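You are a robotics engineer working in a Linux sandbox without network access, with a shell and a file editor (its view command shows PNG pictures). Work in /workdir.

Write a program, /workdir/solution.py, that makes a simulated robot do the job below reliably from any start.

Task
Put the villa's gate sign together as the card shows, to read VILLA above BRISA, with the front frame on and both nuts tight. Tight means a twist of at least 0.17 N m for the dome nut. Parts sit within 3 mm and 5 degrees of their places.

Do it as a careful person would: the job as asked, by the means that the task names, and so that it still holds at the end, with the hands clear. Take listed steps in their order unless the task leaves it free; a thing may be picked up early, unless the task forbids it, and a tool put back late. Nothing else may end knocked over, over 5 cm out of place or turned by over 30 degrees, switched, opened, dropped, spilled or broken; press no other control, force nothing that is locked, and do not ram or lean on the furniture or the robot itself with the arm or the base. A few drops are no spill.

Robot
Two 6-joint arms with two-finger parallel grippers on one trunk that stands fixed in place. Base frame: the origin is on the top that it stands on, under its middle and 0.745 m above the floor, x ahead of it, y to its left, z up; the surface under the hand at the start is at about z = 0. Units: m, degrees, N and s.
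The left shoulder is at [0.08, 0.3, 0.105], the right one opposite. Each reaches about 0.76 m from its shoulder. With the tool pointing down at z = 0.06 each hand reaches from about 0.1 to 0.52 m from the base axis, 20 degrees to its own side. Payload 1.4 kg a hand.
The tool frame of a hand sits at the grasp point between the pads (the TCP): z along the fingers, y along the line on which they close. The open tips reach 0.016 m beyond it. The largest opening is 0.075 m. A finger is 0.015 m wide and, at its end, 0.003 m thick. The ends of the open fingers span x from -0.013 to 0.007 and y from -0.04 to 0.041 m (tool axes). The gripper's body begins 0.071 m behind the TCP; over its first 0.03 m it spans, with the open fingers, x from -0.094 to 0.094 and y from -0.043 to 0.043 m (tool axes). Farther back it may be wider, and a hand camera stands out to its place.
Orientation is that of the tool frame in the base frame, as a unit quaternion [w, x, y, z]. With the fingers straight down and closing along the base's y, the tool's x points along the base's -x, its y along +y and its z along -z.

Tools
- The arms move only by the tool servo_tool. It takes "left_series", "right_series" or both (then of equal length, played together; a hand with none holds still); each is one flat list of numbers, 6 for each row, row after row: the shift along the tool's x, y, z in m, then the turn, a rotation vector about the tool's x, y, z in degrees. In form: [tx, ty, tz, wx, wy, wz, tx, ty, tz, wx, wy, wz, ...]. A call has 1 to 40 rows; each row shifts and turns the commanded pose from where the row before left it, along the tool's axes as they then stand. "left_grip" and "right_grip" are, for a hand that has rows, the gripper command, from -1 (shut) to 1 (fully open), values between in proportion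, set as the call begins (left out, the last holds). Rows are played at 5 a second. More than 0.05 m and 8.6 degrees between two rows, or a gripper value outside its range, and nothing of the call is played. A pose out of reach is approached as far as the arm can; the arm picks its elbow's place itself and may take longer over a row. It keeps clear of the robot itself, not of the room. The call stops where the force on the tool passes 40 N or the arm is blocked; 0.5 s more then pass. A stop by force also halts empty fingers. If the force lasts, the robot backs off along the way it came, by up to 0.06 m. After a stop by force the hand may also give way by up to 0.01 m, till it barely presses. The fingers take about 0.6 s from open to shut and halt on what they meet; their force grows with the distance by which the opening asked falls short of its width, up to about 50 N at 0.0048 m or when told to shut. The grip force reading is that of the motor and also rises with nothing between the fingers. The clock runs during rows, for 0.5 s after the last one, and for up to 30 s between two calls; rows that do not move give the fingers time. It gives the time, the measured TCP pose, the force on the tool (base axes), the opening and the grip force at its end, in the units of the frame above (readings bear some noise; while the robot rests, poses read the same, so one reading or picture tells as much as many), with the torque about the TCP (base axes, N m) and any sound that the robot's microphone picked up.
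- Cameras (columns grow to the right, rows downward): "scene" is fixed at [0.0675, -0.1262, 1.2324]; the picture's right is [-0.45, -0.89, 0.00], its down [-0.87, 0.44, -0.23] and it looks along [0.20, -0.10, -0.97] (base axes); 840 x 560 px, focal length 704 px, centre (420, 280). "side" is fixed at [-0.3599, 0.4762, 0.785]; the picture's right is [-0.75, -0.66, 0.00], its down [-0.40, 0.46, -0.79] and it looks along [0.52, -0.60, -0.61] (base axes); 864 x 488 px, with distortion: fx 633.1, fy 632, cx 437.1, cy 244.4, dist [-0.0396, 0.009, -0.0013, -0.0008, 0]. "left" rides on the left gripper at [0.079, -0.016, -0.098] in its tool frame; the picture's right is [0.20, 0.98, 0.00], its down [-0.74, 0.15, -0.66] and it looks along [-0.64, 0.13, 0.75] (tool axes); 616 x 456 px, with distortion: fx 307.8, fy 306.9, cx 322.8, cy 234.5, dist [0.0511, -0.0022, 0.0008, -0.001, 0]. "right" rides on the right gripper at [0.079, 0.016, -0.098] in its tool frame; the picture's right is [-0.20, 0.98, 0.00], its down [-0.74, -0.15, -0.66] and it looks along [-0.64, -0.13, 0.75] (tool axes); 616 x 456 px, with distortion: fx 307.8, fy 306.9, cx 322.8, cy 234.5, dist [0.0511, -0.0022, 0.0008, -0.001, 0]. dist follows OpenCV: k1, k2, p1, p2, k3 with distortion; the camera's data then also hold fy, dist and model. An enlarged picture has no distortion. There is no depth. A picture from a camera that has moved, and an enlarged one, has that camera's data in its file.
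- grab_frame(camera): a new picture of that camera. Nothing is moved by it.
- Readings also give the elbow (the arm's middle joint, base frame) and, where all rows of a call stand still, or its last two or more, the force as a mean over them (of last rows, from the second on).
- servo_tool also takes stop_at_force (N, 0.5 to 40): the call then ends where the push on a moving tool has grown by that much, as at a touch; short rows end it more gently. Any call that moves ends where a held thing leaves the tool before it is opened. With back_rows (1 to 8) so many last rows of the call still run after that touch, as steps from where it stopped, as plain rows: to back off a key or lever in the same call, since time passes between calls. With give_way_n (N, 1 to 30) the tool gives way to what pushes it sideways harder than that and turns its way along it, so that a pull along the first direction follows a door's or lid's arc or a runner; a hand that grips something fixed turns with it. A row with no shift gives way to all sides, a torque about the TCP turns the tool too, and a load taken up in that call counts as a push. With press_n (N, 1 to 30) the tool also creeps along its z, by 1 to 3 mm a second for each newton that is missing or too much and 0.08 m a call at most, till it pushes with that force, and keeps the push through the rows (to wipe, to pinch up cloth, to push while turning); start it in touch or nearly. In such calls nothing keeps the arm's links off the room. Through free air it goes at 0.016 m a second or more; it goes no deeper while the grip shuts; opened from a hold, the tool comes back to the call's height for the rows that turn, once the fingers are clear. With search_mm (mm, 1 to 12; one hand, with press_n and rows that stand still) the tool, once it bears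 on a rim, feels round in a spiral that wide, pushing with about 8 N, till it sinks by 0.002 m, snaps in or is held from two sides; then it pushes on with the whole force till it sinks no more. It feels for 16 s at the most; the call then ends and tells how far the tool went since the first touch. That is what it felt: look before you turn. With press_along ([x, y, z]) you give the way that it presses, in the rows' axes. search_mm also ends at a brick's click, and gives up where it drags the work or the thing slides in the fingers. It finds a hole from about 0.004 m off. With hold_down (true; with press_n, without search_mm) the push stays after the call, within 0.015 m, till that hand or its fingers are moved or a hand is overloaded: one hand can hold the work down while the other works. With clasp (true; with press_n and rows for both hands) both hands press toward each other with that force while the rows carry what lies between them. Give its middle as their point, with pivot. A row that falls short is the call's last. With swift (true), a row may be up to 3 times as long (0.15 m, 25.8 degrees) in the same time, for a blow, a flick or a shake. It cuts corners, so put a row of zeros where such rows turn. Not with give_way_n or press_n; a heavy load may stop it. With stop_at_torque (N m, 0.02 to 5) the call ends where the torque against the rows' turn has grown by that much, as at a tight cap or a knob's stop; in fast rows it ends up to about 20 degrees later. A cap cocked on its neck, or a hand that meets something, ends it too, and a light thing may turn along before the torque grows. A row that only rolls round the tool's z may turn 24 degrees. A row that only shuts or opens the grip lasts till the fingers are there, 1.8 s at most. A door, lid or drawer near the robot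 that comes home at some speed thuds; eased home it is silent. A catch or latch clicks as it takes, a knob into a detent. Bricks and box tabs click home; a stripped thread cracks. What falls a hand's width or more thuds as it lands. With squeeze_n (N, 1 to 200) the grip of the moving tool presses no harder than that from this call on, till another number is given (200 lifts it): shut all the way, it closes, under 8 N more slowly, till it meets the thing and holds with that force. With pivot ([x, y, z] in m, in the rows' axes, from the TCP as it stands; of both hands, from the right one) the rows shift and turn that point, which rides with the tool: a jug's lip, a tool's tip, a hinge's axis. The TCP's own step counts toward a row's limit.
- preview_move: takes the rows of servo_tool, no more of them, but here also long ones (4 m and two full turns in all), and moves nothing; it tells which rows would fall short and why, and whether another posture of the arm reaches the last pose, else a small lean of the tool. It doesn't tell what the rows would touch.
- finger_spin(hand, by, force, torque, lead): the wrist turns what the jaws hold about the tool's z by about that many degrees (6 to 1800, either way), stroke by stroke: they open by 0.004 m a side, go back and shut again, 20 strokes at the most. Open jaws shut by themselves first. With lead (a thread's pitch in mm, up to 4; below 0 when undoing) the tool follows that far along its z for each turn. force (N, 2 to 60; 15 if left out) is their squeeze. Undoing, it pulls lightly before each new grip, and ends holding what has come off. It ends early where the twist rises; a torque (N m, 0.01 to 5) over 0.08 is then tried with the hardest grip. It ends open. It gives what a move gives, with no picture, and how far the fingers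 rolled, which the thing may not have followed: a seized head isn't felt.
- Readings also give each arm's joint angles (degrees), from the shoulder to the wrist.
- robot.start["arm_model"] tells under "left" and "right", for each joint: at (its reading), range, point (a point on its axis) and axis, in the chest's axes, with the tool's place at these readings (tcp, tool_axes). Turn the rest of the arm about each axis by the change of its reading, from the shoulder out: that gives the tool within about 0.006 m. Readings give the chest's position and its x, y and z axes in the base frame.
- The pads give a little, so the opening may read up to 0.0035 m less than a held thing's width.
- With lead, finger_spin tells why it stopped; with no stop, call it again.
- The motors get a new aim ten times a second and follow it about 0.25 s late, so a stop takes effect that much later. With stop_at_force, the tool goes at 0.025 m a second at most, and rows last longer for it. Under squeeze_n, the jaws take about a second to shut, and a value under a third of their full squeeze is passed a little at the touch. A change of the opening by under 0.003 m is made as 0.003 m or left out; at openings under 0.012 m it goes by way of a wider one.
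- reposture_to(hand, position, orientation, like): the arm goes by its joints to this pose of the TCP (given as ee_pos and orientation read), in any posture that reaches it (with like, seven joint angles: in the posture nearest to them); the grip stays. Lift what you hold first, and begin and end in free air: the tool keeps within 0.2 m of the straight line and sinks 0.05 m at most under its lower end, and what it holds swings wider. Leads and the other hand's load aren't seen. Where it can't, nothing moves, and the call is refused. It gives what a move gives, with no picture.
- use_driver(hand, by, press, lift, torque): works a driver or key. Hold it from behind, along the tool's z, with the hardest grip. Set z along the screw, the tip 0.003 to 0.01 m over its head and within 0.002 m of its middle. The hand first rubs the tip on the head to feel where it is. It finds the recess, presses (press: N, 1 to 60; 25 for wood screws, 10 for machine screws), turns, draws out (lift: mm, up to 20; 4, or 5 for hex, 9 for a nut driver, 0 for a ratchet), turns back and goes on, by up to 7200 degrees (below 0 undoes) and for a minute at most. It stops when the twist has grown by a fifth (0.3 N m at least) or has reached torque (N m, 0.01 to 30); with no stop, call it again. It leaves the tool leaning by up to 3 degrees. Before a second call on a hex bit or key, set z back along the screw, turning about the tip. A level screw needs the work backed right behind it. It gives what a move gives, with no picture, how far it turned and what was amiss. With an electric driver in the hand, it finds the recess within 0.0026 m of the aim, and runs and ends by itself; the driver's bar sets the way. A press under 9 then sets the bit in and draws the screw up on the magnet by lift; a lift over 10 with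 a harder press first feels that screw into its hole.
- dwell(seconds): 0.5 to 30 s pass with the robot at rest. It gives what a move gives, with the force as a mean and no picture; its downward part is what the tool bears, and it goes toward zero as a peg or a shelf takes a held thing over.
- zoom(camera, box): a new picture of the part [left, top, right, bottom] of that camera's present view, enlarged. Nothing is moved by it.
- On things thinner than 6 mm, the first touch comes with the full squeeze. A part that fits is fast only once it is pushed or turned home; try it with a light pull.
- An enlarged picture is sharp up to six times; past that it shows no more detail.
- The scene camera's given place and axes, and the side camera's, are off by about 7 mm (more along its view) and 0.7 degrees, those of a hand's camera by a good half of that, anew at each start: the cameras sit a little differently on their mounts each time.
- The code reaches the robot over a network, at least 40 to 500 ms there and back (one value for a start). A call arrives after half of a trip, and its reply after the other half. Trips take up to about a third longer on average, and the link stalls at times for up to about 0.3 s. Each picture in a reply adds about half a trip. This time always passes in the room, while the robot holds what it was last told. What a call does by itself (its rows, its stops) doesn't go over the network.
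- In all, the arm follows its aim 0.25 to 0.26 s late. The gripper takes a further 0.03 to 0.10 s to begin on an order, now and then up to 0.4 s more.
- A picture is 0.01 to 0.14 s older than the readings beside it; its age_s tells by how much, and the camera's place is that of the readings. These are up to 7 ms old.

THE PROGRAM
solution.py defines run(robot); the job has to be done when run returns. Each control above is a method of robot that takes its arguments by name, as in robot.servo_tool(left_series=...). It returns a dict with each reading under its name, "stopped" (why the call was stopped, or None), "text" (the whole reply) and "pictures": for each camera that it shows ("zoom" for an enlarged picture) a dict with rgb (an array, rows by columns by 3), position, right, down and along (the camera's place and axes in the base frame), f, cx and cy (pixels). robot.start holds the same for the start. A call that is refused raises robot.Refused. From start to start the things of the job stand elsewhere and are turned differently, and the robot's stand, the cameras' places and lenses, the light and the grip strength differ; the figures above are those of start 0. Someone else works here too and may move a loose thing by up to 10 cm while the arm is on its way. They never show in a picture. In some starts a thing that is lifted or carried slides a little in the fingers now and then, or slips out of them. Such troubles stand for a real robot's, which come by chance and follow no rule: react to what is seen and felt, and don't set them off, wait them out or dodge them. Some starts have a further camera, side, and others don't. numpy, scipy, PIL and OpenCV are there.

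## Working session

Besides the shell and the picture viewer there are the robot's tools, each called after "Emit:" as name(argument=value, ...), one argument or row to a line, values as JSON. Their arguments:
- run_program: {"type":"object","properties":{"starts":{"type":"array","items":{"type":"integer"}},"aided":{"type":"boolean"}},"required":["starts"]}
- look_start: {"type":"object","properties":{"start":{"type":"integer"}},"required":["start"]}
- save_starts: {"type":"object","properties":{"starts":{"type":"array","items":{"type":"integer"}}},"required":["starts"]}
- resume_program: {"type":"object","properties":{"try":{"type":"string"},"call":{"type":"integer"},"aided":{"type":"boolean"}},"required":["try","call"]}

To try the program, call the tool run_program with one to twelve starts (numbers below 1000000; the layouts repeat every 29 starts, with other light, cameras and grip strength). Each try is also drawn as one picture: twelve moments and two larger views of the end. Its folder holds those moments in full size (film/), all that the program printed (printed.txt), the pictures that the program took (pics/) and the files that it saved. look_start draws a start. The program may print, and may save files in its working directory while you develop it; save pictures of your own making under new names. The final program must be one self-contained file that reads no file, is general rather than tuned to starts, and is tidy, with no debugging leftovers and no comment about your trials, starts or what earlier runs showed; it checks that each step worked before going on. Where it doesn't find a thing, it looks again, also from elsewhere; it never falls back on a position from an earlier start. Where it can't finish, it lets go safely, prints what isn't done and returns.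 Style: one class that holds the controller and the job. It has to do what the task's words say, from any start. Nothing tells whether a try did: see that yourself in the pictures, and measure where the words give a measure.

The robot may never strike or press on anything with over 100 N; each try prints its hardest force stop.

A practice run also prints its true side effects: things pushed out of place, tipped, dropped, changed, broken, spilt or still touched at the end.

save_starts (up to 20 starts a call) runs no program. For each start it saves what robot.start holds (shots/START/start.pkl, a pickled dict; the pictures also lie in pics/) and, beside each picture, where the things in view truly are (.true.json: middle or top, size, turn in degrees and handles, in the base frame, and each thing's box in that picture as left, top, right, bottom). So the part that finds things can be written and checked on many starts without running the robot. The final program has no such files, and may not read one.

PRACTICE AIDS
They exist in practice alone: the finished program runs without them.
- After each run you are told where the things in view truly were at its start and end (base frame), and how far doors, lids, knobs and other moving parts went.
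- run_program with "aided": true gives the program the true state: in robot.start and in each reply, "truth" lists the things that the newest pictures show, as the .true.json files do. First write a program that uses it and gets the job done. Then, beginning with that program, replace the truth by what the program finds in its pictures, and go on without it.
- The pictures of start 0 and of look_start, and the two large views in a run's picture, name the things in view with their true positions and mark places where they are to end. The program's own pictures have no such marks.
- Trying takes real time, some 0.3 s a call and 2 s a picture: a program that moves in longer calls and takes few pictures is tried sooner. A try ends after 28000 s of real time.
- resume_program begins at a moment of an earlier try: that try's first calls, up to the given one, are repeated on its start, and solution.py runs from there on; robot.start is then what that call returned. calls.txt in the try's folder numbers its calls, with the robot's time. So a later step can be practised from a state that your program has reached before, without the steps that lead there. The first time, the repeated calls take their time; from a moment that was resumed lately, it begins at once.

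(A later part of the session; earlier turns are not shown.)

```bash
cd /workdir; sed -n 1,400p parts/d_class.py
```

```text
# ---------------------------------------------------------------- the controller

# Doubt about an arm before it has seen anything: joint zeros, place of its base, place of its fingertips.
ARM_DOUBT = np.r_[np.full(6, 1.5 * DEG), 12, 12, 4, 0.8 * DEG, 0.8 * DEG, DEG, 1, 1, 1]
ODD = 25  # squared standard deviations beyond which a sighting is not believed
# Every joint ends a move coming from the side of RUN_UP, so that friction and backlash always leave the same lag.
RUN_UP = np.array([1.2, -1.2, -1.6, 2.4, 1.2, 1.2]) * DEG
FRICTION = np.sign(RUN_UP) * 0.25 * DEG
LIFTING = np.array([False, True, True, True, False, False])
PARKED = np.array([142, 15, 72, 82, 90, 0]) * DEG
RAISED = np.array([0, 0, 90, 83, 90, 0]) * DEG
LOOKOUTS = [(swing, -100) for swing in (100, 55, 10, -35, -70)] + [(swing, 90) for swing in (-65, -25, 15, 55, 95)]
UNITS = np.array([1000, 1000, 1000, DEG, DEG, DEG])


class GateSign:
    """A step that goes wrong raises RuntimeError; the job then lets go, surveys the table and carries on."""

    def __init__(self, robot):
        self.robot, self.reading = robot, dict(robot.start)
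        self.lens = dict(robot.start["pictures"])
        self.mount = {hand: inverse(self.read_pose(hand)) @ camera_pose(self.lens[hand]) for hand in SIDE}
        self.errors = {hand: np.zeros(len(ARM_DOUBT)) for hand in SIDE}
        self.doubt = {hand: np.diag(ARM_DOUBT ** 2) for hand in SIDE}
        self.aim = {hand: self.joints(hand) for hand in SIDE}
        self.lag = {hand: np.zeros(6) for hand in SIDE}
        self.calibrated, self.oriented, self.parked = set(), set(), set()
        self.feet = dict.fromkeys(SIDE, np.zeros(2))
        self.fixtures = robot_heights(self.feet)
        self.scenery = np.full_like(self.fixtures, np.nan)
        self.sign, self.rest, self.loose, self.held = None, None, [], None
        self.sign_found, self.frame_lifted = False, False
        self.tiles, self.frame, self.nuts = {}, None, {}
        self.ground, self.avoided, self.surveys = [], [], 0

    # ---- readings and the model of each arm

    def call(self, tool, **arguments):
        reply = getattr(self.robot, tool)(**arguments)
        self.reading.update(reply)
        self.count = getattr(self, "count", 0) + 1  #D
        self.odd(reply)  #D
        return reply

    def read_pose(self, hand):
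        w, x, y, z = self.reading[hand + "_orientation"]
        return pose(Rotation.from_quat([x, y, z, w]).as_matrix(), np.multiply(self.reading[hand + "_ee_pos"], 1000))

    def joints(self, hand):
        q = solve(hand, self.read_pose(hand))
        if np.isnan(q).any():
            q = np.delete(self.reading[hand + "_joint angles"], 2) * DEG
            if hand == "left":
                q = q * (-1, 1, 1, 1, -1, -1) + (0, 0, 0, 0, np.pi, 0)
        return q

    def opening(self, hand):
        return self.reading[hand + "_grip_width"] * 1000

    def true_pose(self, hand, q, errors=None):
        e = self.errors[hand] if errors is None else errors
        base = arm_base(hand) @ to_pose(e[..., 6:12]) @ inverse(arm_base(hand))
        return base @ forward(hand, q + e[..., :6]) @ pose(p=e[..., 12:])

    def joints_for(self, hand, T):
        e = self.errors[hand]
        base = arm_base(hand) @ inverse(to_pose(e[6:12])) @ inverse(arm_base(hand))
        return solve(hand, base @ T @ pose(p=-e[12:])) - e[:6]

    def tool(self, hand):
        return self.true_pose(hand, self.joints(hand))

    def corrected(self, hand, errors, doubt, q, relative, mapped):
        """An arm's errors and doubt after it has seen a flat-lying part of the map, and how surprising that sight was.

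        The part's place on the table is left out if it is too surprising, for then the part has been moved.
        """
        steps = np.diag(ARM_DOUBT) * 1e-3
        miss = to_vector(inverse(mapped) @ self.true_pose(hand, q, errors + np.vstack([0 * ARM_DOUBT, steps])) @ relative)
        J = (miss[1:] - miss[0]).T / np.diag(steps)
        noise = np.diag(np.array([4, 4, 0.6, 0.35 * DEG, 0.35 * DEG, DEG]) ** 2)
        for rows in ([2, 3, 4], [0, 1, 5]):
            spread = np.linalg.inv(J[rows] @ doubt @ J[rows].T + noise[np.ix_(rows, rows)])
            surprise = min(miss[0, rows] @ spread @ miss[0, rows], ODD)
            if surprise == ODD:
                break
            gain = doubt @ J[rows].T @ spread
            change = -gain @ miss[0, rows]
            errors, doubt = errors + change, doubt - gain @ J[rows] @ doubt
            miss[0] += J @ change
        return errors, doubt, surprise

    def learn(self, hand, sightings):
        """Makes the arm's model anew from a few sightings, of which any one may be of a part that has been moved."""
        trials = []
        for first in range(len(sightings)):
            errors, doubt, total = np.r_[np.zeros(6), self.feet[hand], np.zeros(7)], np.diag(ARM_DOUBT ** 2), 0
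            for sighting in sightings[first:] + sightings[:first]:
                errors, doubt, surprise = self.corrected(hand, errors, doubt, *sighting)
                total += surprise
            trials.append((total, errors, doubt))
        self.trace(f"bearings {hand} {np.round([trial[0] for trial in trials])}")  #D
        _, self.errors[hand], self.doubt[hand] = min(trials, key=lambda trial: trial[0])

    # ---- moving

    def rows(self, hand, path):
        poses = forward(hand, np.vstack([self.aim[hand], path]))
        return to_vector(inverse(poses[:-1]) @ poses[1:]) / UNITS

    def play(self, hand, path, **options):
        """Leads the arm's command from where it is through joint postures. Tells whether a torque stop ended it."""
        rows = self.rows(hand, np.vstack([path, path[-1]]))
        self.parked.discard(hand)
        for chunk in np.array_split(rows, (len(rows) + 39) // 40):
            reply = self.call("servo_tool", **{hand + "_series": chunk.ravel().tolist()}, **options)
            stopped = reply["stopped"] or next((key for key in reply if "out of reach" in key), None)
            if stopped:
                self.aim[hand] = self.joints(hand)
                if "left the tool" in stopped:
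                    self.held = None
                if "stop_at_torque" in options and "torque" in stopped:
                    return True
                raise RuntimeError(f"the {hand} arm was stopped: {stopped}")
        self.aim[hand] = path[-1]
        return False

    def allowed(self, hand, stations, then=np.zeros((0, 6))):
        """Whether the robot would go through stations and on to further postures without coming too near itself."""
        path = self.densify(hand, [self.aim[hand], *stations], 12)
        path = np.vstack([path[np.unique(np.linspace(0, len(path) - 1, 39 - len(then)).round().astype(int))], then])
        if np.isnan(path).any():
            return False
        reply = self.call("preview_move", **{hand + "_series": self.rows(hand, path).ravel().tolist()})
        return not any("fall short" in key for key in reply)

    def densify(self, hand, stations, step):
        """Postures along straight joint paths after the first station, at most step mm apart, slow at both ends."""
        fine = np.vstack([np.linspace(a, b, 40) for a, b in zip(stations, stations[1:])])
        poses = forward(hand, fine)
        moves = to_vector(inverse(poses[:-1]) @ poses[1:])
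        sizes = np.maximum(np.linalg.norm(moves[:, :3], axis=1), np.linalg.norm(moves[:, 3:], axis=1) * step / (7 * DEG))
        length = np.r_[0, np.cumsum(sizes + 1e-9)]
        count = int(length[-1] / step) + 1
        paces = np.ones(count) if count < 3 else np.r_[0.35, 0.7, np.ones(count - 1), 0.7, 0.35]
        marks = np.cumsum(paces) / paces.sum() * length[-1]
        return np.stack([np.interp(marks, length, column) for column in fine.T], 1)

    def posture(self, hand, T):
        q = self.joints_for(hand, T)
        if leeway(q) < 0.5 * DEG:
            raise RuntimeError(f"a pose is out of the {hand} arm's reach")
        return q

    def arrive(self, hand, stations, step, trust, **options):
        """Goes through stations to a last one, by way of the run-up, and notes how far the joints stay behind."""
        goal = stations[-1]
        start = np.clip(goal + RUN_UP, JOINT_LOW, JOINT_HIGH)
        path = self.densify(hand, [self.aim[hand], *stations[:-1], start], step)
        self.play(hand, np.vstack([path, goal + np.outer((1, 0.6, 0.25, 0), start - goal)]), **options)
        self.trace(f"lag {np.round((goal - self.joints(hand)) / DEG, 2)} was {np.round(self.lag[hand] / DEG, 2)}")  #D
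        change = np.clip(goal - self.joints(hand) - self.lag[hand], -1.5 * DEG, 1.5 * DEG)
        self.lag[hand] = np.clip(self.lag[hand] + trust * change, -3.5 * DEG, 3.5 * DEG)

    def steer(self, hand, target):
        """A short move through free air to a true tool pose."""
        self.arrive(hand, [self.posture(hand, target) + self.lag[hand]], 12, 0.5)

    def sink(self, hand, target):
        """Goes straight down to a true tool pose, or until something holds the soft arm up. Returns the height left."""
        goal = self.posture(hand, target)
        reverses = (goal - self.joints(hand)) * RUN_UP > 0
        goal = np.where(LIFTING, goal + self.lag[hand] + 2 * FRICTION * reverses, self.aim[hand] + FRICTION)
        self.play(hand, self.densify(hand, [np.where(LIFTING, self.aim[hand], goal), goal], 4))
        self.trace(f"sunk to {v6(inverse(target) @ self.tool(hand))}")  #D
        return self.height_over(hand, target)

    def nudge(self, hand, *shifts):
        """Shifts the command by each of a few small offsets from where it is now."""
        change = [self.posture(hand, pose(p=offset) @ self.tool(hand)) - self.joints(hand) for offset in shifts]
        self.play(hand, self.aim[hand] + np.array(change))

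    def tip_height(self, hand):
        return apply(self.tool(hand), [(0, 0, TIP)])[0, 2]

    def height_over(self, hand, target):
        return self.tip_height(hand) - apply(target, [(0, 0, TIP)])[0, 2]

    def miss(self, hand, target, lever):
        """How far the fingertips, or what they hold at a lever's length, are from a target. Height counts for less."""
        here, there = self.tool(hand) @ shift(z=TIP), target @ shift(z=TIP)
        tilt_x, tilt_y, yaw = to_vector(here @ inverse(there))[3:]
        x, y, z = here[:3, 3] - there[:3, 3]
        return max(np.hypot(x, y), abs(z) / 2.5, lever * abs(yaw), lever * np.hypot(tilt_x, tilt_y) / 2)

    def grip(self, hand, opening, rows=3, squeeze=200):
        self.call("servo_tool", **{hand + "_series": [0.0] * 6 * rows, hand + "_grip": float(opening / 37.5 - 1)}, squeeze_n=squeeze)

    def room(self, hand, q, heights, points):
        """The least spare height under the hand and the forearm in each posture."""
        _, fore, wrist, _ = links(hand, q + self.errors[hand][:6])
        arm = np.concatenate([apply(fore, FOREARM_BODY), apply(wrist, WRIST_BODY)], -2)
        return np.minimum(headroom(heights, apply(self.true_pose(hand, q), points), HAND_MARGIN), headroom(heights, arm, 10))

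    def routes(self, hand, goal, opening=None):
        """A few routes to a posture, as lists of stations: first the lowest that keep the hand and its load clear."""
        heights, now = self.heights([self.held], 12), self.joints(hand)
        points = hand_points(max(self.opening(hand), opening or 0), self.opening(hand))
        routes = []
        for rises in sorted(((a, b) for a in (0, 0.15, 0.35, 0.65, 1) for b in (0, 0.15, 0.35, 0.65, 1)), key=sum):
            stations = [q + rise * (RAISED - q) * (0, 1, 1, 1, 1, 0) for q, rise in zip((now, goal + RUN_UP), rises)] + [goal]
            path = self.densify(hand, [now] + stations, 8)
            spare = self.room(hand, path, heights, points)
            if self.held:
                load = apply(self.true_pose(hand, path) @ self.held["hold"], UNDERSIDE[self.held["kind"]])
                spare = np.minimum(spare, headroom(heights, load))
            routes.append((np.maximum(12 - spare, 0).sum(), stations))
        routes.sort(key=lambda route: route[0])
        self.trace(f"routes {hand} {np.round(goal / DEG)} worst {routes[0][0]:.0f}")  #D
        return [stations for cost, stations in routes[:6] if cost <= 1.5 * routes[0][0] + 20]

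    def travel(self, hand, goal, opening=None):
        """A long move. The command drifts a little with every call, so it is reckoned anew from the readings afterward."""
        routes = self.routes(hand, goal, opening)
        route = next((route for route in routes if self.allowed(hand, route)), routes[0])
        grip = {} if opening is None else {hand + "_grip": float(opening / 37.5 - 1)}
        self.arrive(hand, route, 24 if self.held else 36, 1, **grip)
        self.aim[hand], self.lag[hand] = self.joints(hand) - FRICTION, -FRICTION

    def park(self, hand):
        if hand not in self.parked:
            self.travel(hand, PARKED * (SIDE[hand], 1, 1, 1, 1, 1), 75)
            self.parked.add(hand)

    def swing(self, hand, degrees, roll=0):
        """Holds the hand high up, turned to its own side."""
        self.travel(hand, RAISED + np.array([degrees, 0, 0, 0, 0, roll]) * SIDE[hand] * DEG, 75)

    def take_turn(self, hand):
        for other in SIDE:
            if other != hand:
                self.park(other)

    @staticmethod
    def above(T, height):
        """A tool pose lifted straight up at first, and then along the tool's axis."""
        return shift(z=min(height, 18)) @ T @ shift(z=-max(height - 18, 0))

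    def rise(self, hand, lift=HOVER):
        """Lifts the hand off its work, as far as it reaches."""
        goals = self.joints_for(hand, np.array([self.above(self.tool(hand), height) for height in np.linspace(0, lift, 6)]))
        goals = goals[np.logical_and.accumulate(leeway(goals) > 0)]
        if len(goals) > 1:
            offset = np.where(LIFTING, self.lag[hand] + 2 * FRICTION, self.aim[hand] - self.joints(hand))
            self.play(hand, np.vstack([goals[0], self.densify(hand, list(goals), 10)]) + offset)

    # ---- looking

    def eye(self, camera):
        return self.tool(camera) @ self.mount[camera] if camera in SIDE else camera_pose(self.lens[camera])

    def look(self, camera, centre=None, radius=None):
        """An undistorted picture of a camera's whole field, or enlarged round a point."""
        lens = self.lens[camera]
        size = np.array(lens["rgb"].shape[1::-1], float)
        middle, half = size / 2, size / 2
        if centre is not None:
            uv, depth = project({**lens, "pose": self.eye(camera)}, [centre])
            half = size / 2 * np.clip(radius * lens["f"] / depth[0] / (size[1] / 2), 0.15, 1)
            middle = np.clip(uv[0], half, size - half)
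        picture = self.call("zoom", camera=camera, box=np.round(np.r_[middle - half, middle + half]).astype(int).tolist())
        view = make_view(picture["pictures"]["zoom"], self.eye(camera))
        if camera in SIDE and camera in self.calibrated:
            return masked(view, [apply(self.tool(camera), block) for block in hand_blocks(self.opening(camera))])
        return view

    def calibrate(self, hand):
        """Finds where the hand's camera really sits, from the outline of its open fingers."""
        view = self.look(hand, apply(self.tool(hand), [(0, 0, -5)])[0], 58)
        view["pose"] = self.mount[hand]
        model = partial(finger_edges, opening=self.opening(hand))
        T, share, count = locate(view, model, np.eye(4), 12, (5, 5, 5, 0.3, 0.3, 0.3))
        self.note(f"fingers {hand} {v6(T)} {share:.2f} {count}", view, [(model, T)])  #D
        if share > 0.8 and count > 60:
            self.mount[hand] = inverse(T) @ self.mount[hand]
            self.calibrated.add(hand)

    def model(self, part):
        if part["kind"] == "toppled nut":
            return partial(nut_edges, tilt=part["tilt"])
        return EDGES.get(part["kind"], self.sign_model)

    @staticmethod
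    def slack(kind, aside, up, tilt, yaw):
        """How far a fit may leave its guess. A nut is too small and too round to tell its own height and tilt."""
        if kind in NUTS:
            up, tilt, yaw = 0.15, 0.01, 0.01 if kind == "nut" else yaw
        return aside, aside, up, tilt, tilt, yaw

    def uncluttered(self, view, look, cover=None):
        """The view without the iron that hides a tile, or that could be taken for the frame."""
        if look == "frame":
            return masked(view, [apply(self.sign["pose"], prism(shape, 0, BOSS_TOP)) for shape in SIGN_IRON])
        return view if cover is None else masked(view, part_blocks("frame", cover))

    def identify(self, camera, look, guess):
        """Takes a close look at a likely place. Returns the part that lies there, if any."""
        near, kind, heights = camera in SIDE, look.split()[0], self.things(self.loose)

        def settled(T):
            return level(T, guess[2, 3]) if kind == "sign" or look == "frame on rest" else resting(heights, kind, T)

        cover = next((part["pose"] for part in self.loose
                      if part["kind"] == "frame" and look == "tile" and gap(part["pose"], guess) < 170), None)
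        view = self.uncluttered(self.look(camera, guess[:3, 3], RADIUS[kind] + 25), look, cover)
        again = spot(view, look, guess[2, 3], np.repeat(guess[:2, 3], 2) + (-16, 16, -16, 16))
        starts = [guess] + [settled(T) for _, T in again[:1]]
        lean = 6 if starts[-1][2, 3] > 0 and look != "frame on rest" else 3 if near else 0.5
        model, slack = self.model({"kind": kind}), self.slack(kind, 6, 15 if cover is None else 3, lean, 6)
        T, share, count = max((locate(view, model, start, 6 + lean, slack) for start in starts), key=lambda result: result[2])
        tilt = 0
        if kind == "nut":
            *other, angle, hole = locate_toppled(view, T)
            self.trace(f"upright {share:.2f} {count} toppled {other[1]:.2f} {other[2]} tilt {angle / DEG:.0f} hole {hole:.2f}")  #D
            odds = 0.7 if hole > 0.5 else 1.25 if angle < 105 * DEG else 2.5
            if angle > 70 * DEG and other[1] * other[2] > odds * share * count:
                kind, tilt, (T, share, count) = "toppled nut", angle, other
                model = self.model({"kind": kind, "tilt": tilt})  #D
        letter, lead, likeness = read_letter(view, T) if kind == "tile" else (None, 1, 1)
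        self.note(f"seen {look} {letter} {v6(T)} share {share:.2f} {count} letter {likeness:.2f} {lead:.2f}", view, [(model, T)])  #D
        if share < 0.4 or count < 25 or likeness < 0.55 or lead < 0.05:
            return None
        eye, z = view["pose"][:3, 3], settled(T)[2, 3]
        T[:3, 3] = eye + (T[:3, 3] - eye) * (eye[2] - z) / (eye[2] - T[2, 3])
        T = settled(T)
        exact = not near and kind not in NUTS and cover is None and (T[2, 3] == 0 or look == "frame on rest")
        return {"kind": kind, "letter": letter, "tilt": tilt, "pose": T, "mapped": T if exact else None,
                "cover": None if cover is None or T[2, 3] > 0 else inverse(T) @ cover}

    def missing(self):
        """What has still to be found: kinds of parts, and letters for the tiles."""
        wanted = Counter(letter for row, word in enumerate(WORDS) for i, letter in enumerate(word) if (row, i) not in self.tiles)
        wanted.update(sign=not self.sign_found, frame=self.frame is None, nut=2 - len(self.nuts))
        return wanted - Counter(part["letter"] or part["kind"].split()[-1] for part in self.loose)

    def guesses(self, camera, view, look):
        """Places in a view that are worth a closer look for a part."""
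        kind = look.split()[0]
        if kind == "frame" and self.frame_lifted == (look == "frame on rest"):
            return []
        if look == "frame on sign":
            return [self.sign["pose"] @ shift(z=BOSS_TOP)] * (camera == "scene")
        if look.endswith("on sign"):
            places = spot(view, look, WALL_TOP, np.repeat(self.sign["pose"][:2, 3], 2) + (-125, 125, -125, 125))
        else:
            places = spot(self.uncluttered(view, look), look, REST_TOP * (look == "frame on rest"), (-80, 680, -780, 780))
        known = [self.sign["pose"]] if kind == "sign" and self.sign else []
        self.trace(f"spots {look} {[(round(float(a), 2), *T[:2, 3].round().astype(int).tolist()) for a, T in places[:4]]}")  #D
        return known + [T for likeness, T in places[:16 if kind == "tile" else 5] if likeness > 0.34 or look == "frame"]

    def find_feet(self):
        """Puts the robot itself on the map where the scene camera shows it, since that camera is a little off."""
        view, found = self.look("scene"), {}
        for hand in SIDE:
            guess = level(arm_base(hand)) @ turn(2, np.pi * (hand == "left"))
            T, share, count = locate(view, foot_edges, guess, 45, (20, 20, 0.1, 0.01, 0.01, 1))
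            if share > 0.65 and count > 25:
                found[hand] = (T - guess)[:2, 3]
        if found:
            self.feet = {hand: found.get(hand, sum(found.values()) / len(found)) for hand in SIDE}
        self.trace(f"feet {self.feet}")  #D
        self.fixtures = robot_heights(self.feet)
        for hand in SIDE:
            self.errors[hand][6:8] = self.feet[hand]

    def search(self, camera):
        """Adds what a camera shows to the map and to the list of parts."""
        view = self.look(camera)
        for look in LOOKS:
            kind = look.split()[0]

            def wanted():
                return any(key == kind or (kind == "tile" and len(key) == 1) for key in self.missing())

            for guess in self.guesses(camera, view, look) if wanted() and (self.sign or kind == "sign") else []:
                taken = [part["pose"] for part in self.loose if part["kind"].endswith(kind)]
                taken += [self.sign["pose"] @ T for T in self.tiles.values() if kind == "tile"]
                taken += [self.sign["pose"] @ shift(STUD_X * end) for end in self.nuts if kind == "nut"]
                taken += [self.sign["pose"]] if look == "frame on rest" else []
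                if not wanted() or any(gap(guess, T) < (45 if camera in SIDE else 9) for T in taken):
                    continue
                part = self.identify(camera, look, guess)
                if part and kind == "sign":
                    self.sign, self.sign_found = {**part, "mapped": part["pose"]}, True
                elif part and (part["letter"] or kind) in self.missing() and all(gap(part["pose"], T) > 9 for T in taken):
                    self.loose.append(part)
                    self.ground.append(part["pose"][:2, 3])
                    self.rest = part["pose"] if look == "frame on rest" else self.rest
```

```bash
cd /workdir; sed -n 401,740p parts/d_class.py
```

```text
        frames = [part["pose"] for part in self.loose if part["kind"] == "frame"]
        chart = scenery(view, self.sign and self.sign["pose"], frames + [self.rest] * (self.rest is not None))
        self.scenery = np.where(np.isnan(self.scenery), chart, self.scenery)

    def survey(self):
        """Finds the sign and the loose parts afresh, looking on from other places as long as something is missing."""
        for hand in SIDE:
            self.park(hand)
            if hand not in self.calibrated:
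                self.calibrate(hand)
        if not self.surveys:
            self.find_feet()
        self.loose, self.sign_found = [], False
        if self.sign:
            self.sign["pose"] = self.sign["mapped"]
        self.search("scene")
        for degrees in (75, 30):
            if self.missing() or len(self.calibrated) < 2:
                for hand in SIDE:
                    self.swing(hand, degrees)
                    if hand not in self.calibrated:
                        self.calibrate(hand)
                self.search("scene")
        self.surveys += 1
        for hand in SIDE:
            if self.sign_found and hand not in self.oriented:
                self.get_bearings(hand)
        for hand, (degrees, roll) in product(SIDE, LOOKOUTS):
            if self.missing():
                self.take_turn(hand)
                self.swing(hand, degrees + 12 * (self.surveys % 3), roll)
                self.search(hand)
        self.note(f"survey: missing {dict(self.missing())}", chart=True)  #D
        if not self.sign_found:
            raise RuntimeError("the sign is not found")

    def surroundings(self):
        """A map of how high the robot, the pots and the card stand. What no camera has shown counts as high as a pot."""
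        return np.maximum(self.fixtures, np.nan_to_num(self.scenery, nan=POT_TOP))

    def things(self, without):
        """A map of how high the things of the job stand, leaving out some loose parts."""
        heights = np.zeros_like(self.fixtures)
        for part in self.loose:
            if not any(part is other for other in without):
                for shape in SHAPES[part["kind"]]:
                    top = apply(part["pose"], prism(shape, 0, HEIGHT[part["kind"]]))[:, 2].max()
                    paint(heights, part["pose"], shape, max(top, HEIGHT[part["kind"]]), 0)
        if self.rest is not None:
            paint(heights, self.rest, rectangle(-61, 61, -78, 78), REST_TOP, 0)
        if self.sign:
            T = level(self.sign["pose"])
            for shape in SIGN_SHAPES:
                paint(heights, T, shape, PLATE_TOP, 0)
            for end in (1, -1):
                paint(heights, T, disc(STUD_X * end, 0, 13 if end in self.nuts else 4), STUD_TOP + 15 * (end in self.nuts), 0)
            for tile in self.tiles.values():
                paint(heights, T @ tile, TILE_SHAPE * 0.94, PLATE_TOP + TILE_TOP, 0)
            for shape in FRAME_SHAPES if self.frame is not None else []:
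                paint(heights, T, shape, NUT_SEAT, 0)
        return heights

    def heights(self, without=(), margin=2):
        kernel = cv2.getStructuringElement(cv2.MORPH_ELLIPSE, (2 * margin // CELL | 1,) * 2)
        return np.maximum(cv2.dilate(np.maximum(self.things(without), self.fixtures), kernel), self.surroundings())

    def sight(self, hand, part, radius, view=None):
        """Renews a part's pose, in the frame of this arm's model, from its own camera. Returns the sighting."""
        kind, model, rough = part["kind"], self.model(part), radius > 8
        T = guess = part["pose"]
        view = whole = view or self.look(hand, T[:3, 3], RADIUS[kind] + radius + 4)
        yaw = 5 if rough else 0.5
        up, tilt = (1.2, 0.5) if kind == "sign" and radius < 30 else (radius, yaw)
        if part["cover"] is not None:
            up, tilt = (2, 0.7) if rough else (0.5, 0.3)
        slack = self.slack(kind, radius, min(up, 20), tilt, yaw)
        for reach in (radius, 4) if rough and part["cover"] is not None else (radius,):
            if part["cover"] is not None:
                view = masked(whole, part_blocks("frame", T @ part["cover"]))
            T, share, count = locate(view, model, T, reach, slack)
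        if share < 0.7 and radius > 30:
            bounds = np.repeat(guess[:2, 3], 2) + (-radius, radius, -radius, radius)
            places = [S for look in LOOKS if look.split()[0] == kind for _, S in spot(view, look, guess[2, 3], bounds)[:2]]
            T, share, count = max([(T, share, count)] + [locate(view, model, pose(guess[:3, :3], S[:3, 3]), 12, slack)
                                                         for S in places], key=lambda result: result[2])
        self.note(f"sight {kind} moved {v6(inverse(part['pose']) @ T)} {share:.2f} {count}", view, [(model, T)])  #D
        if share < 0.45 or count < 20 or (kind == "tile" and rough and read_letter(view, T)[0] not in (part["letter"], None)):
            raise RuntimeError(f"the {kind} is not where it was")
        sighting = self.joints(hand), inverse(self.tool(hand)) @ T, part["mapped"]
        if 8 < radius < 30 and part["mapped"] is not None:
            self.errors[hand], self.doubt[hand], _ = self.corrected(hand, self.errors[hand], self.doubt[hand], *sighting)
        part["pose"] = self.tool(hand) @ sighting[1]
        return sighting

    def sign_model(self, eye):
        """The edges of the sign with what has been put on it."""
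        edges = [sign_edges(eye, self.frame is not None)]
        points, along, colour = tile_edges(eye)
        inner = np.flatnonzero((np.abs(points[:, 0]) < 14) & (np.abs(points[:, 1]) < 26))[::2]
        edges += [(apply(T, points[inner]), along[inner] @ T[:3, :3].T, colour[inner]) for T in self.tiles.values()]
        return merged(edges)

    def hover(self, hand, goal, height, tolerance, look, lever=30):
        """Comes to rest over a goal, again and again until a look shows the hand to be close enough."""
        for attempt in range(8):
            self.steer(hand, self.above(goal(), height))
            look()
            self.trace(f"hover {height}: miss {self.miss(hand, self.above(goal(), height), lever):.2f} {v6(inverse(self.above(goal(), height) @ shift(z=TIP)) @ self.tool(hand) @ shift(z=TIP))}")  #D
            if self.miss(hand, self.above(goal(), height), lever) < tolerance * (1 + attempt / 6):
                return
        raise RuntimeError("the hand does not settle over its goal")

    # ---- planning

    def effort(self, hand, poses, grasps, heights, fingers, spare):
        """What it costs to use each grasp (columns) on a part at each pose (rows); infinite where it cannot be done."""
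        tools = poses[:, None] @ np.array([grasp["tool"] for grasp in grasps])
        points = np.array([grasp[fingers] for grasp in grasps])
        cost = np.zeros(tools.shape[:2])
        for height in (HOVER, 0, 18, 32):
            rows, columns = np.nonzero(np.isfinite(cost))
            q = self.joints_for(hand, self.above(tools[rows, columns], height))
            free = leeway(q) / DEG
            fine = free > spare
            fine[fine] = self.room(hand, q[fine], heights, points[columns[fine]]) > -0.5
            strain = 12 / np.maximum(free, 1) + np.maximum(q[:, 2] / DEG - 136, 0)
            cost[rows, columns] = np.where(fine, np.maximum(cost[rows, columns], strain), np.inf)
        for other, T, penalty in self.avoided:
            if other == hand:
                cost[(np.abs(tools - T)[..., :3, :3].max((-1, -2)) < 0.1) & (gap(tools, T) < 10)] += penalty
        return cost

    def penalty(self, hand, T):
        """What it costs that the robot may refuse to come so near itself as a tool pose needs."""
        route = self.routes(hand, self.posture(hand, self.above(T, HOVER)))[0]
        for margin, cost in ((7, 0), (2, 10)):
            postures = self.joints_for(hand, np.array([pose(p=offset) @ self.above(T, height) for height in (15, 0)
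                                                       for offset in box((-margin, margin), (-margin, margin))]))
            if self.allowed(hand, route, np.vstack([route[-1] + RUN_UP, postures[:4] + RUN_UP, postures])):
                return cost
        return np.inf

    def plan(self, part, goals, heights, extra):
        """The best next move of a part: (cost, hand, grasp, pose, whether that pose is a goal or only on the way)."""
        grasps, moves, picks, ends = GRASPS[part["kind"]], [], {}, {}
        own = np.array([grasp["cost"] for grasp in grasps])
        for hand in SIDE:
            picks[hand] = own + self.effort(hand, part["pose"][None], grasps, heights, "points", 4)[0]
            end = self.effort(hand, goals, grasps, heights, "closed", 4) + [0 if grasp["mounts"] else np.inf for grasp in grasps]
            ends[hand] = own + end.min(0) + extra[hand]
            i = (picks[hand] + ends[hand]).argmin()
            moves.append((picks[hand][i] + ends[hand][i], hand, grasps[i], goals[end[:, i].argmin()], True))
        return min(moves, key=lambda move: move[0]), picks, ends

    def detour(self, part, goals, heights, picks, ends):
        """The best move of a part to a pose on the table from which its goal is easier to reach."""
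        grasps, stages, moves = GRASPS[part["kind"]], self.stages(part, heights), [(np.inf,)]

        def best_few(costs, count):
            return [i for i in np.argsort(costs)[:count] if np.isfinite(costs[i]) and len(stages)]

        onward = 40 + np.maximum(*(gap(stages, arm_base(hand)) for hand in SIDE)) / 30
        for hand in SIDE:
            chosen = best_few(ends[hand], 4)
            if chosen:
                cost = 2 * self.effort(hand, stages, [grasps[i] for i in chosen], heights, "points", 12)
                onward = np.minimum(onward, (cost + [ends[hand][i] + grasps[i]["cost"] for i in chosen]).min(1))
        onward += 6 + (gap(stages, part["pose"]) + gap(stages, goals[0])) / 250
        for hand in SIDE:
            for i in best_few(picks[hand], 4):
                cost = picks[hand][i] + self.effort(hand, stages, [grasps[i]], heights, "points", 8)[:, 0] + onward
                moves.append((cost.min(), hand, grasps[i], stages[cost.argmin()], False))
        return min(moves, key=lambda move: move[0])

    def stages(self, part, heights):
        """Poses on the bare table, among the robot and the parts, where a part can be set down for a new grasp."""
        clear = cv2.distanceTransform((heights == 0).astype(np.uint8), cv2.DIST_L2, 5) * CELL
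        hull = cv2.convexHull(np.float32([T[:2, 3] for T in (self.sign["pose"], *map(arm_base, SIDE))] + self.ground))
        spots = plane_grid(90, 540, -620, 620, 30).reshape(-1, 3)
        spots = spots[(height_at(clear, spots) > RADIUS[part["kind"]] + 22) & (np.hypot(*spots.T[:2]) > 200)]
        spots = [p for p in spots if cv2.pointPolygonTest(hull, p[:2].tolist(), False) > 0
                 and all(gap(pose(p=p), arm_base(hand)) > 190 for hand in SIDE)]
        return np.array([flat(x, y, yaw * DEG) for x, y, _ in spots for yaw in range(0, 360, 30)]).reshape(-1, 4, 4)

    # ---- handling

    def get_bearings(self, hand):
        """Looks at a few parts from well above, so that the arm's model is good before the hand goes low."""
        heights, sightings = self.heights(margin=40), []
        parts = [part for part in [self.sign] + self.loose if part["mapped"] is not None]
        for part in sorted(parts, key=lambda part: abs(gap(part["mapped"], arm_base(hand)) - 300)):
            if len(sightings) == 4 or any(gap(part["mapped"], T) < 110 for *_, T in sightings):
                continue
            q = self.joints_for(hand, flat(*part["mapped"][:2, 3], np.arange(0, 360, 20) * DEG, 85) @ DOWN)
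            fine = (leeway(q) > 5 * DEG) & (self.room(hand, np.nan_to_num(q), heights, hand_points(75, 75)) > 25)
            if fine.any():
                self.take_turn(hand)
                with suppress(RuntimeError):
                    self.travel(hand, q[fine][np.abs(q[fine, 5] - (len(sightings) - 1.5) * 40 * DEG).argmin()], 75)
                    sightings.append(self.sight(hand, {**part, "pose": part["mapped"]}, 60))
        if sightings:
            self.learn(hand, sightings)
            self.oriented.add(hand)

    def pick(self, hand, part, grasp):
        """Takes a part up, unless it is a nut that turns out from close by to lie otherwise than was thought."""
        def goal():
            return part["pose"] @ grasp["tool"]

        self.travel(hand, self.posture(hand, self.above(goal(), HOVER)), grasp["opening"])
        seen = self.identify(hand, "nut", part["pose"]) if part["kind"] in NUTS else None
        if seen and abs(seen["tilt"] - part["tilt"]) > 20 * DEG:
            return part.update(seen)
        self.sight(hand, part, 25)
        part["mapped"], extra = None, 0
        for attempt in range(4):
            self.hover(hand, goal, 15, 1.2, lambda: self.sight(hand, part, 5))
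            left = self.sink(hand, shift(z=-extra) @ goal()) - extra
            if abs(left) < 1.6 + 0.3 * attempt:
                break
            extra = np.clip(extra + left / 2, -2, 2)
        else:
            raise RuntimeError(f"the fingers do not get down to the {part['kind']}")
        self.grip(hand, 0, 4)
        part.update(hand=hand, width=self.opening(hand), grasp=grasp, hold=inverse(grasp["tool"]))
        _v = self.look(hand, part["pose"][:3, 3], RADIUS[part["kind"]] + 8); _r = locate(_v, self.model(part), part["pose"], 3, (3,) * 6)  #D
        self.note(f"grip moved it {v6(inverse(part['pose']) @ _r[0])} {_r[1]:.2f}; planned {v6(inverse(self.tool(hand) @ part['hold']) @ _r[0])}", _v, [(self.model(part), _r[0])])  #D
        self.note(f"gripped {self.opening(hand):.1f} force {self.reading[hand + '_finger_force']}")  #D
        if not grasp["width"] - 4.5 < part["width"] < grasp["width"] + 1.5:
            self.grip(hand, grasp["opening"])
            raise RuntimeError(f"the fingers did not close on the {part['kind']}")
        self.held = part
        self.frame_lifted |= part["kind"] == "frame"
        if part["cover"] is not None:
            self.draw_out(hand, part)
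        self.rise(hand)
        self.check_hold(hand, self.look(hand, (self.tool(hand) @ part["hold"])[:3, 3], RADIUS[part["kind"]] + 8), 5)

    def draw_out(self, hand, part):
        """Slides a tile out from under the end of the frame, which juts out over its rest."""
        frame, part["cover"] = part["pose"] @ part["cover"], None
        heights = np.zeros_like(self.fixtures)
        for shape in FRAME_SHAPES:
            paint(heights, frame, shape, 1, 5)
        away = frame[:3, 0] * np.sign((inverse(frame) @ part["pose"])[0, 3])
        face = apply(part["pose"], box(np.linspace(-15, 15, 5), np.linspace(-29, 29, 8)))
        steps = [away * step + (0, 0, 3) for step in range(5, 60, 5) if height_at(heights, face + away * (step - 5)).any()]
        if steps:
            self.nudge(hand, *steps)

    def check_hold(self, hand, view, radius):
        """Measures how the held part sits in the fingers. Returns the view with that part masked."""
        part, tool = self.held, self.tool(hand)
        kind, model = part["kind"], self.model(part)
        if self.opening(hand) < part["width"] - 3:
            self.held = None
            raise RuntimeError(f"the {kind} has slipped out of the fingers")
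        slack = self.slack(kind, *[radius / 2] * 4)
        same = fit(view, model, tool @ part["hold"], slack, (0.6, 0.6))
        T, share, count = locate(view, model, tool @ part["hold"], radius, slack)
        if count < 1.05 * same[2]:
            T, share, count = same
        if share < 0.6 and kind not in NUTS:
            T, share, count = max([(T, share, count)] + [
                locate(view, model, tool @ shift(z=12) @ turn(1, angle * DEG) @ shift(z=-12) @ part["hold"], 10, (5,) * 6)
                for angle in (0, 8, -8, 16, -16, 28, -28)], key=lambda result: result[2])
        self.note(f"hold {kind} changed {v6(inverse(tool @ part['hold']) @ T)} {share:.2f} {count}", view, [(model, T)])  #D
        if share < 0.4:
            raise RuntimeError(f"the {kind} is not seen in the fingers")
        part["hold"] = inverse(tool) @ T
        slid = to_vector(part["grasp"]["tool"] @ part["hold"])
        if np.linalg.norm(slid[3:]) > 12 * DEG or abs(slid[2]) > 3.5 + 4 * (kind == "frame") or np.hypot(*slid[:2]) > 12:
            raise RuntimeError(f"the {kind} has slid in the fingers")
        return masked(view, part_blocks(kind, T))

    def release(self, hand, extra):
        part, self.held = self.held, None
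        part["pose"] = self.tool(hand) @ part["hold"]
        self.grip(hand, min(part["width"] + extra, 75))
        self.rise(hand)

    def set_down(self, hand, T):
        """Puts the held part on the bare table."""
        part = self.held
        goal = T @ inverse(part["hold"])
        self.travel(hand, self.posture(hand, self.above(goal, HOVER)))
        self.steer(hand, self.above(goal, 28))
        if self.sink(hand, shift(z=-2) @ goal) > 6.5:
            paint(self.scenery, T, disc(0, 0, RADIUS[part["kind"]]), STUD_TOP, 0)
            raise RuntimeError("something lies where the table was bare")
        self.release(hand, 12)
        if tilt_of(T) > DEG:
            return self.survey()
        part["pose"] = level(part["pose"])
        self.sight(hand, part, 12)
        part["pose"] = level(part["pose"])

    def put_aside(self, hand):
        """Puts the held part on the nearest free place that its present hold allows."""
        part = self.held
        self.rise(hand, max(HOVER + 15 - self.tip_height(hand), 0))
        heights = self.heights([part])
        stages = self.stages(part, heights)
        grasp = {"tool": inverse(part["hold"]), "points": hand_points(part["width"] + 12, part["width"])}
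        if len(stages):
            cost = self.effort(hand, stages, [grasp], heights + 3 * np.sign(heights) - 3, "points", 6)[:, 0]
            cost += np.abs(gap(stages, self.sign["pose"]) - 270) / 15 + gap(stages, self.tool(hand)) / 100
            if np.isfinite(cost).any():
                self.set_down(hand, stages[cost.argmin()])

    def watch(self, hand, radius):
        """One picture that renews both the hold on the carried part and the pose of the sign."""
        self.sight(hand, self.sign, radius, self.check_hold(hand, self.look(hand), 3))

    def carry(self, hand, place, height=HOVER):
        """Brings the held part over a place on the sign."""
        self.sign["pose"] = self.sign["mapped"]
        self.travel(hand, self.posture(hand, self.above(self.tool_for(place), height)))
        self.watch(hand, 25)

    def on_sign(self, hand):
        """Where the held part is in the sign's frame."""
        return inverse(self.sign["pose"]) @ self.tool(hand) @ self.held["hold"]

    def tips_over_load(self):
        """How high the fingertips are over the underside of what they hold."""
        return apply(inverse(self.held["hold"]), box((-5.6, 5.6), (0,), (TIP + 0.6,)))[:, 2].min()

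    def tool_for(self, place):
        return self.sign["pose"] @ place @ inverse(self.held["hold"])

    # ---- the three steps of the job

    @staticmethod
    def slot_pose(slot, x=None):
        row, i = slot
        return shift((i - 2) * PITCH if x is None else x, ROW_Y * (1 - 2 * row), PLATE_TOP)

    def open_slots(self):
        """Rows are filled from an end, so that all their play is left for the last tile."""
```

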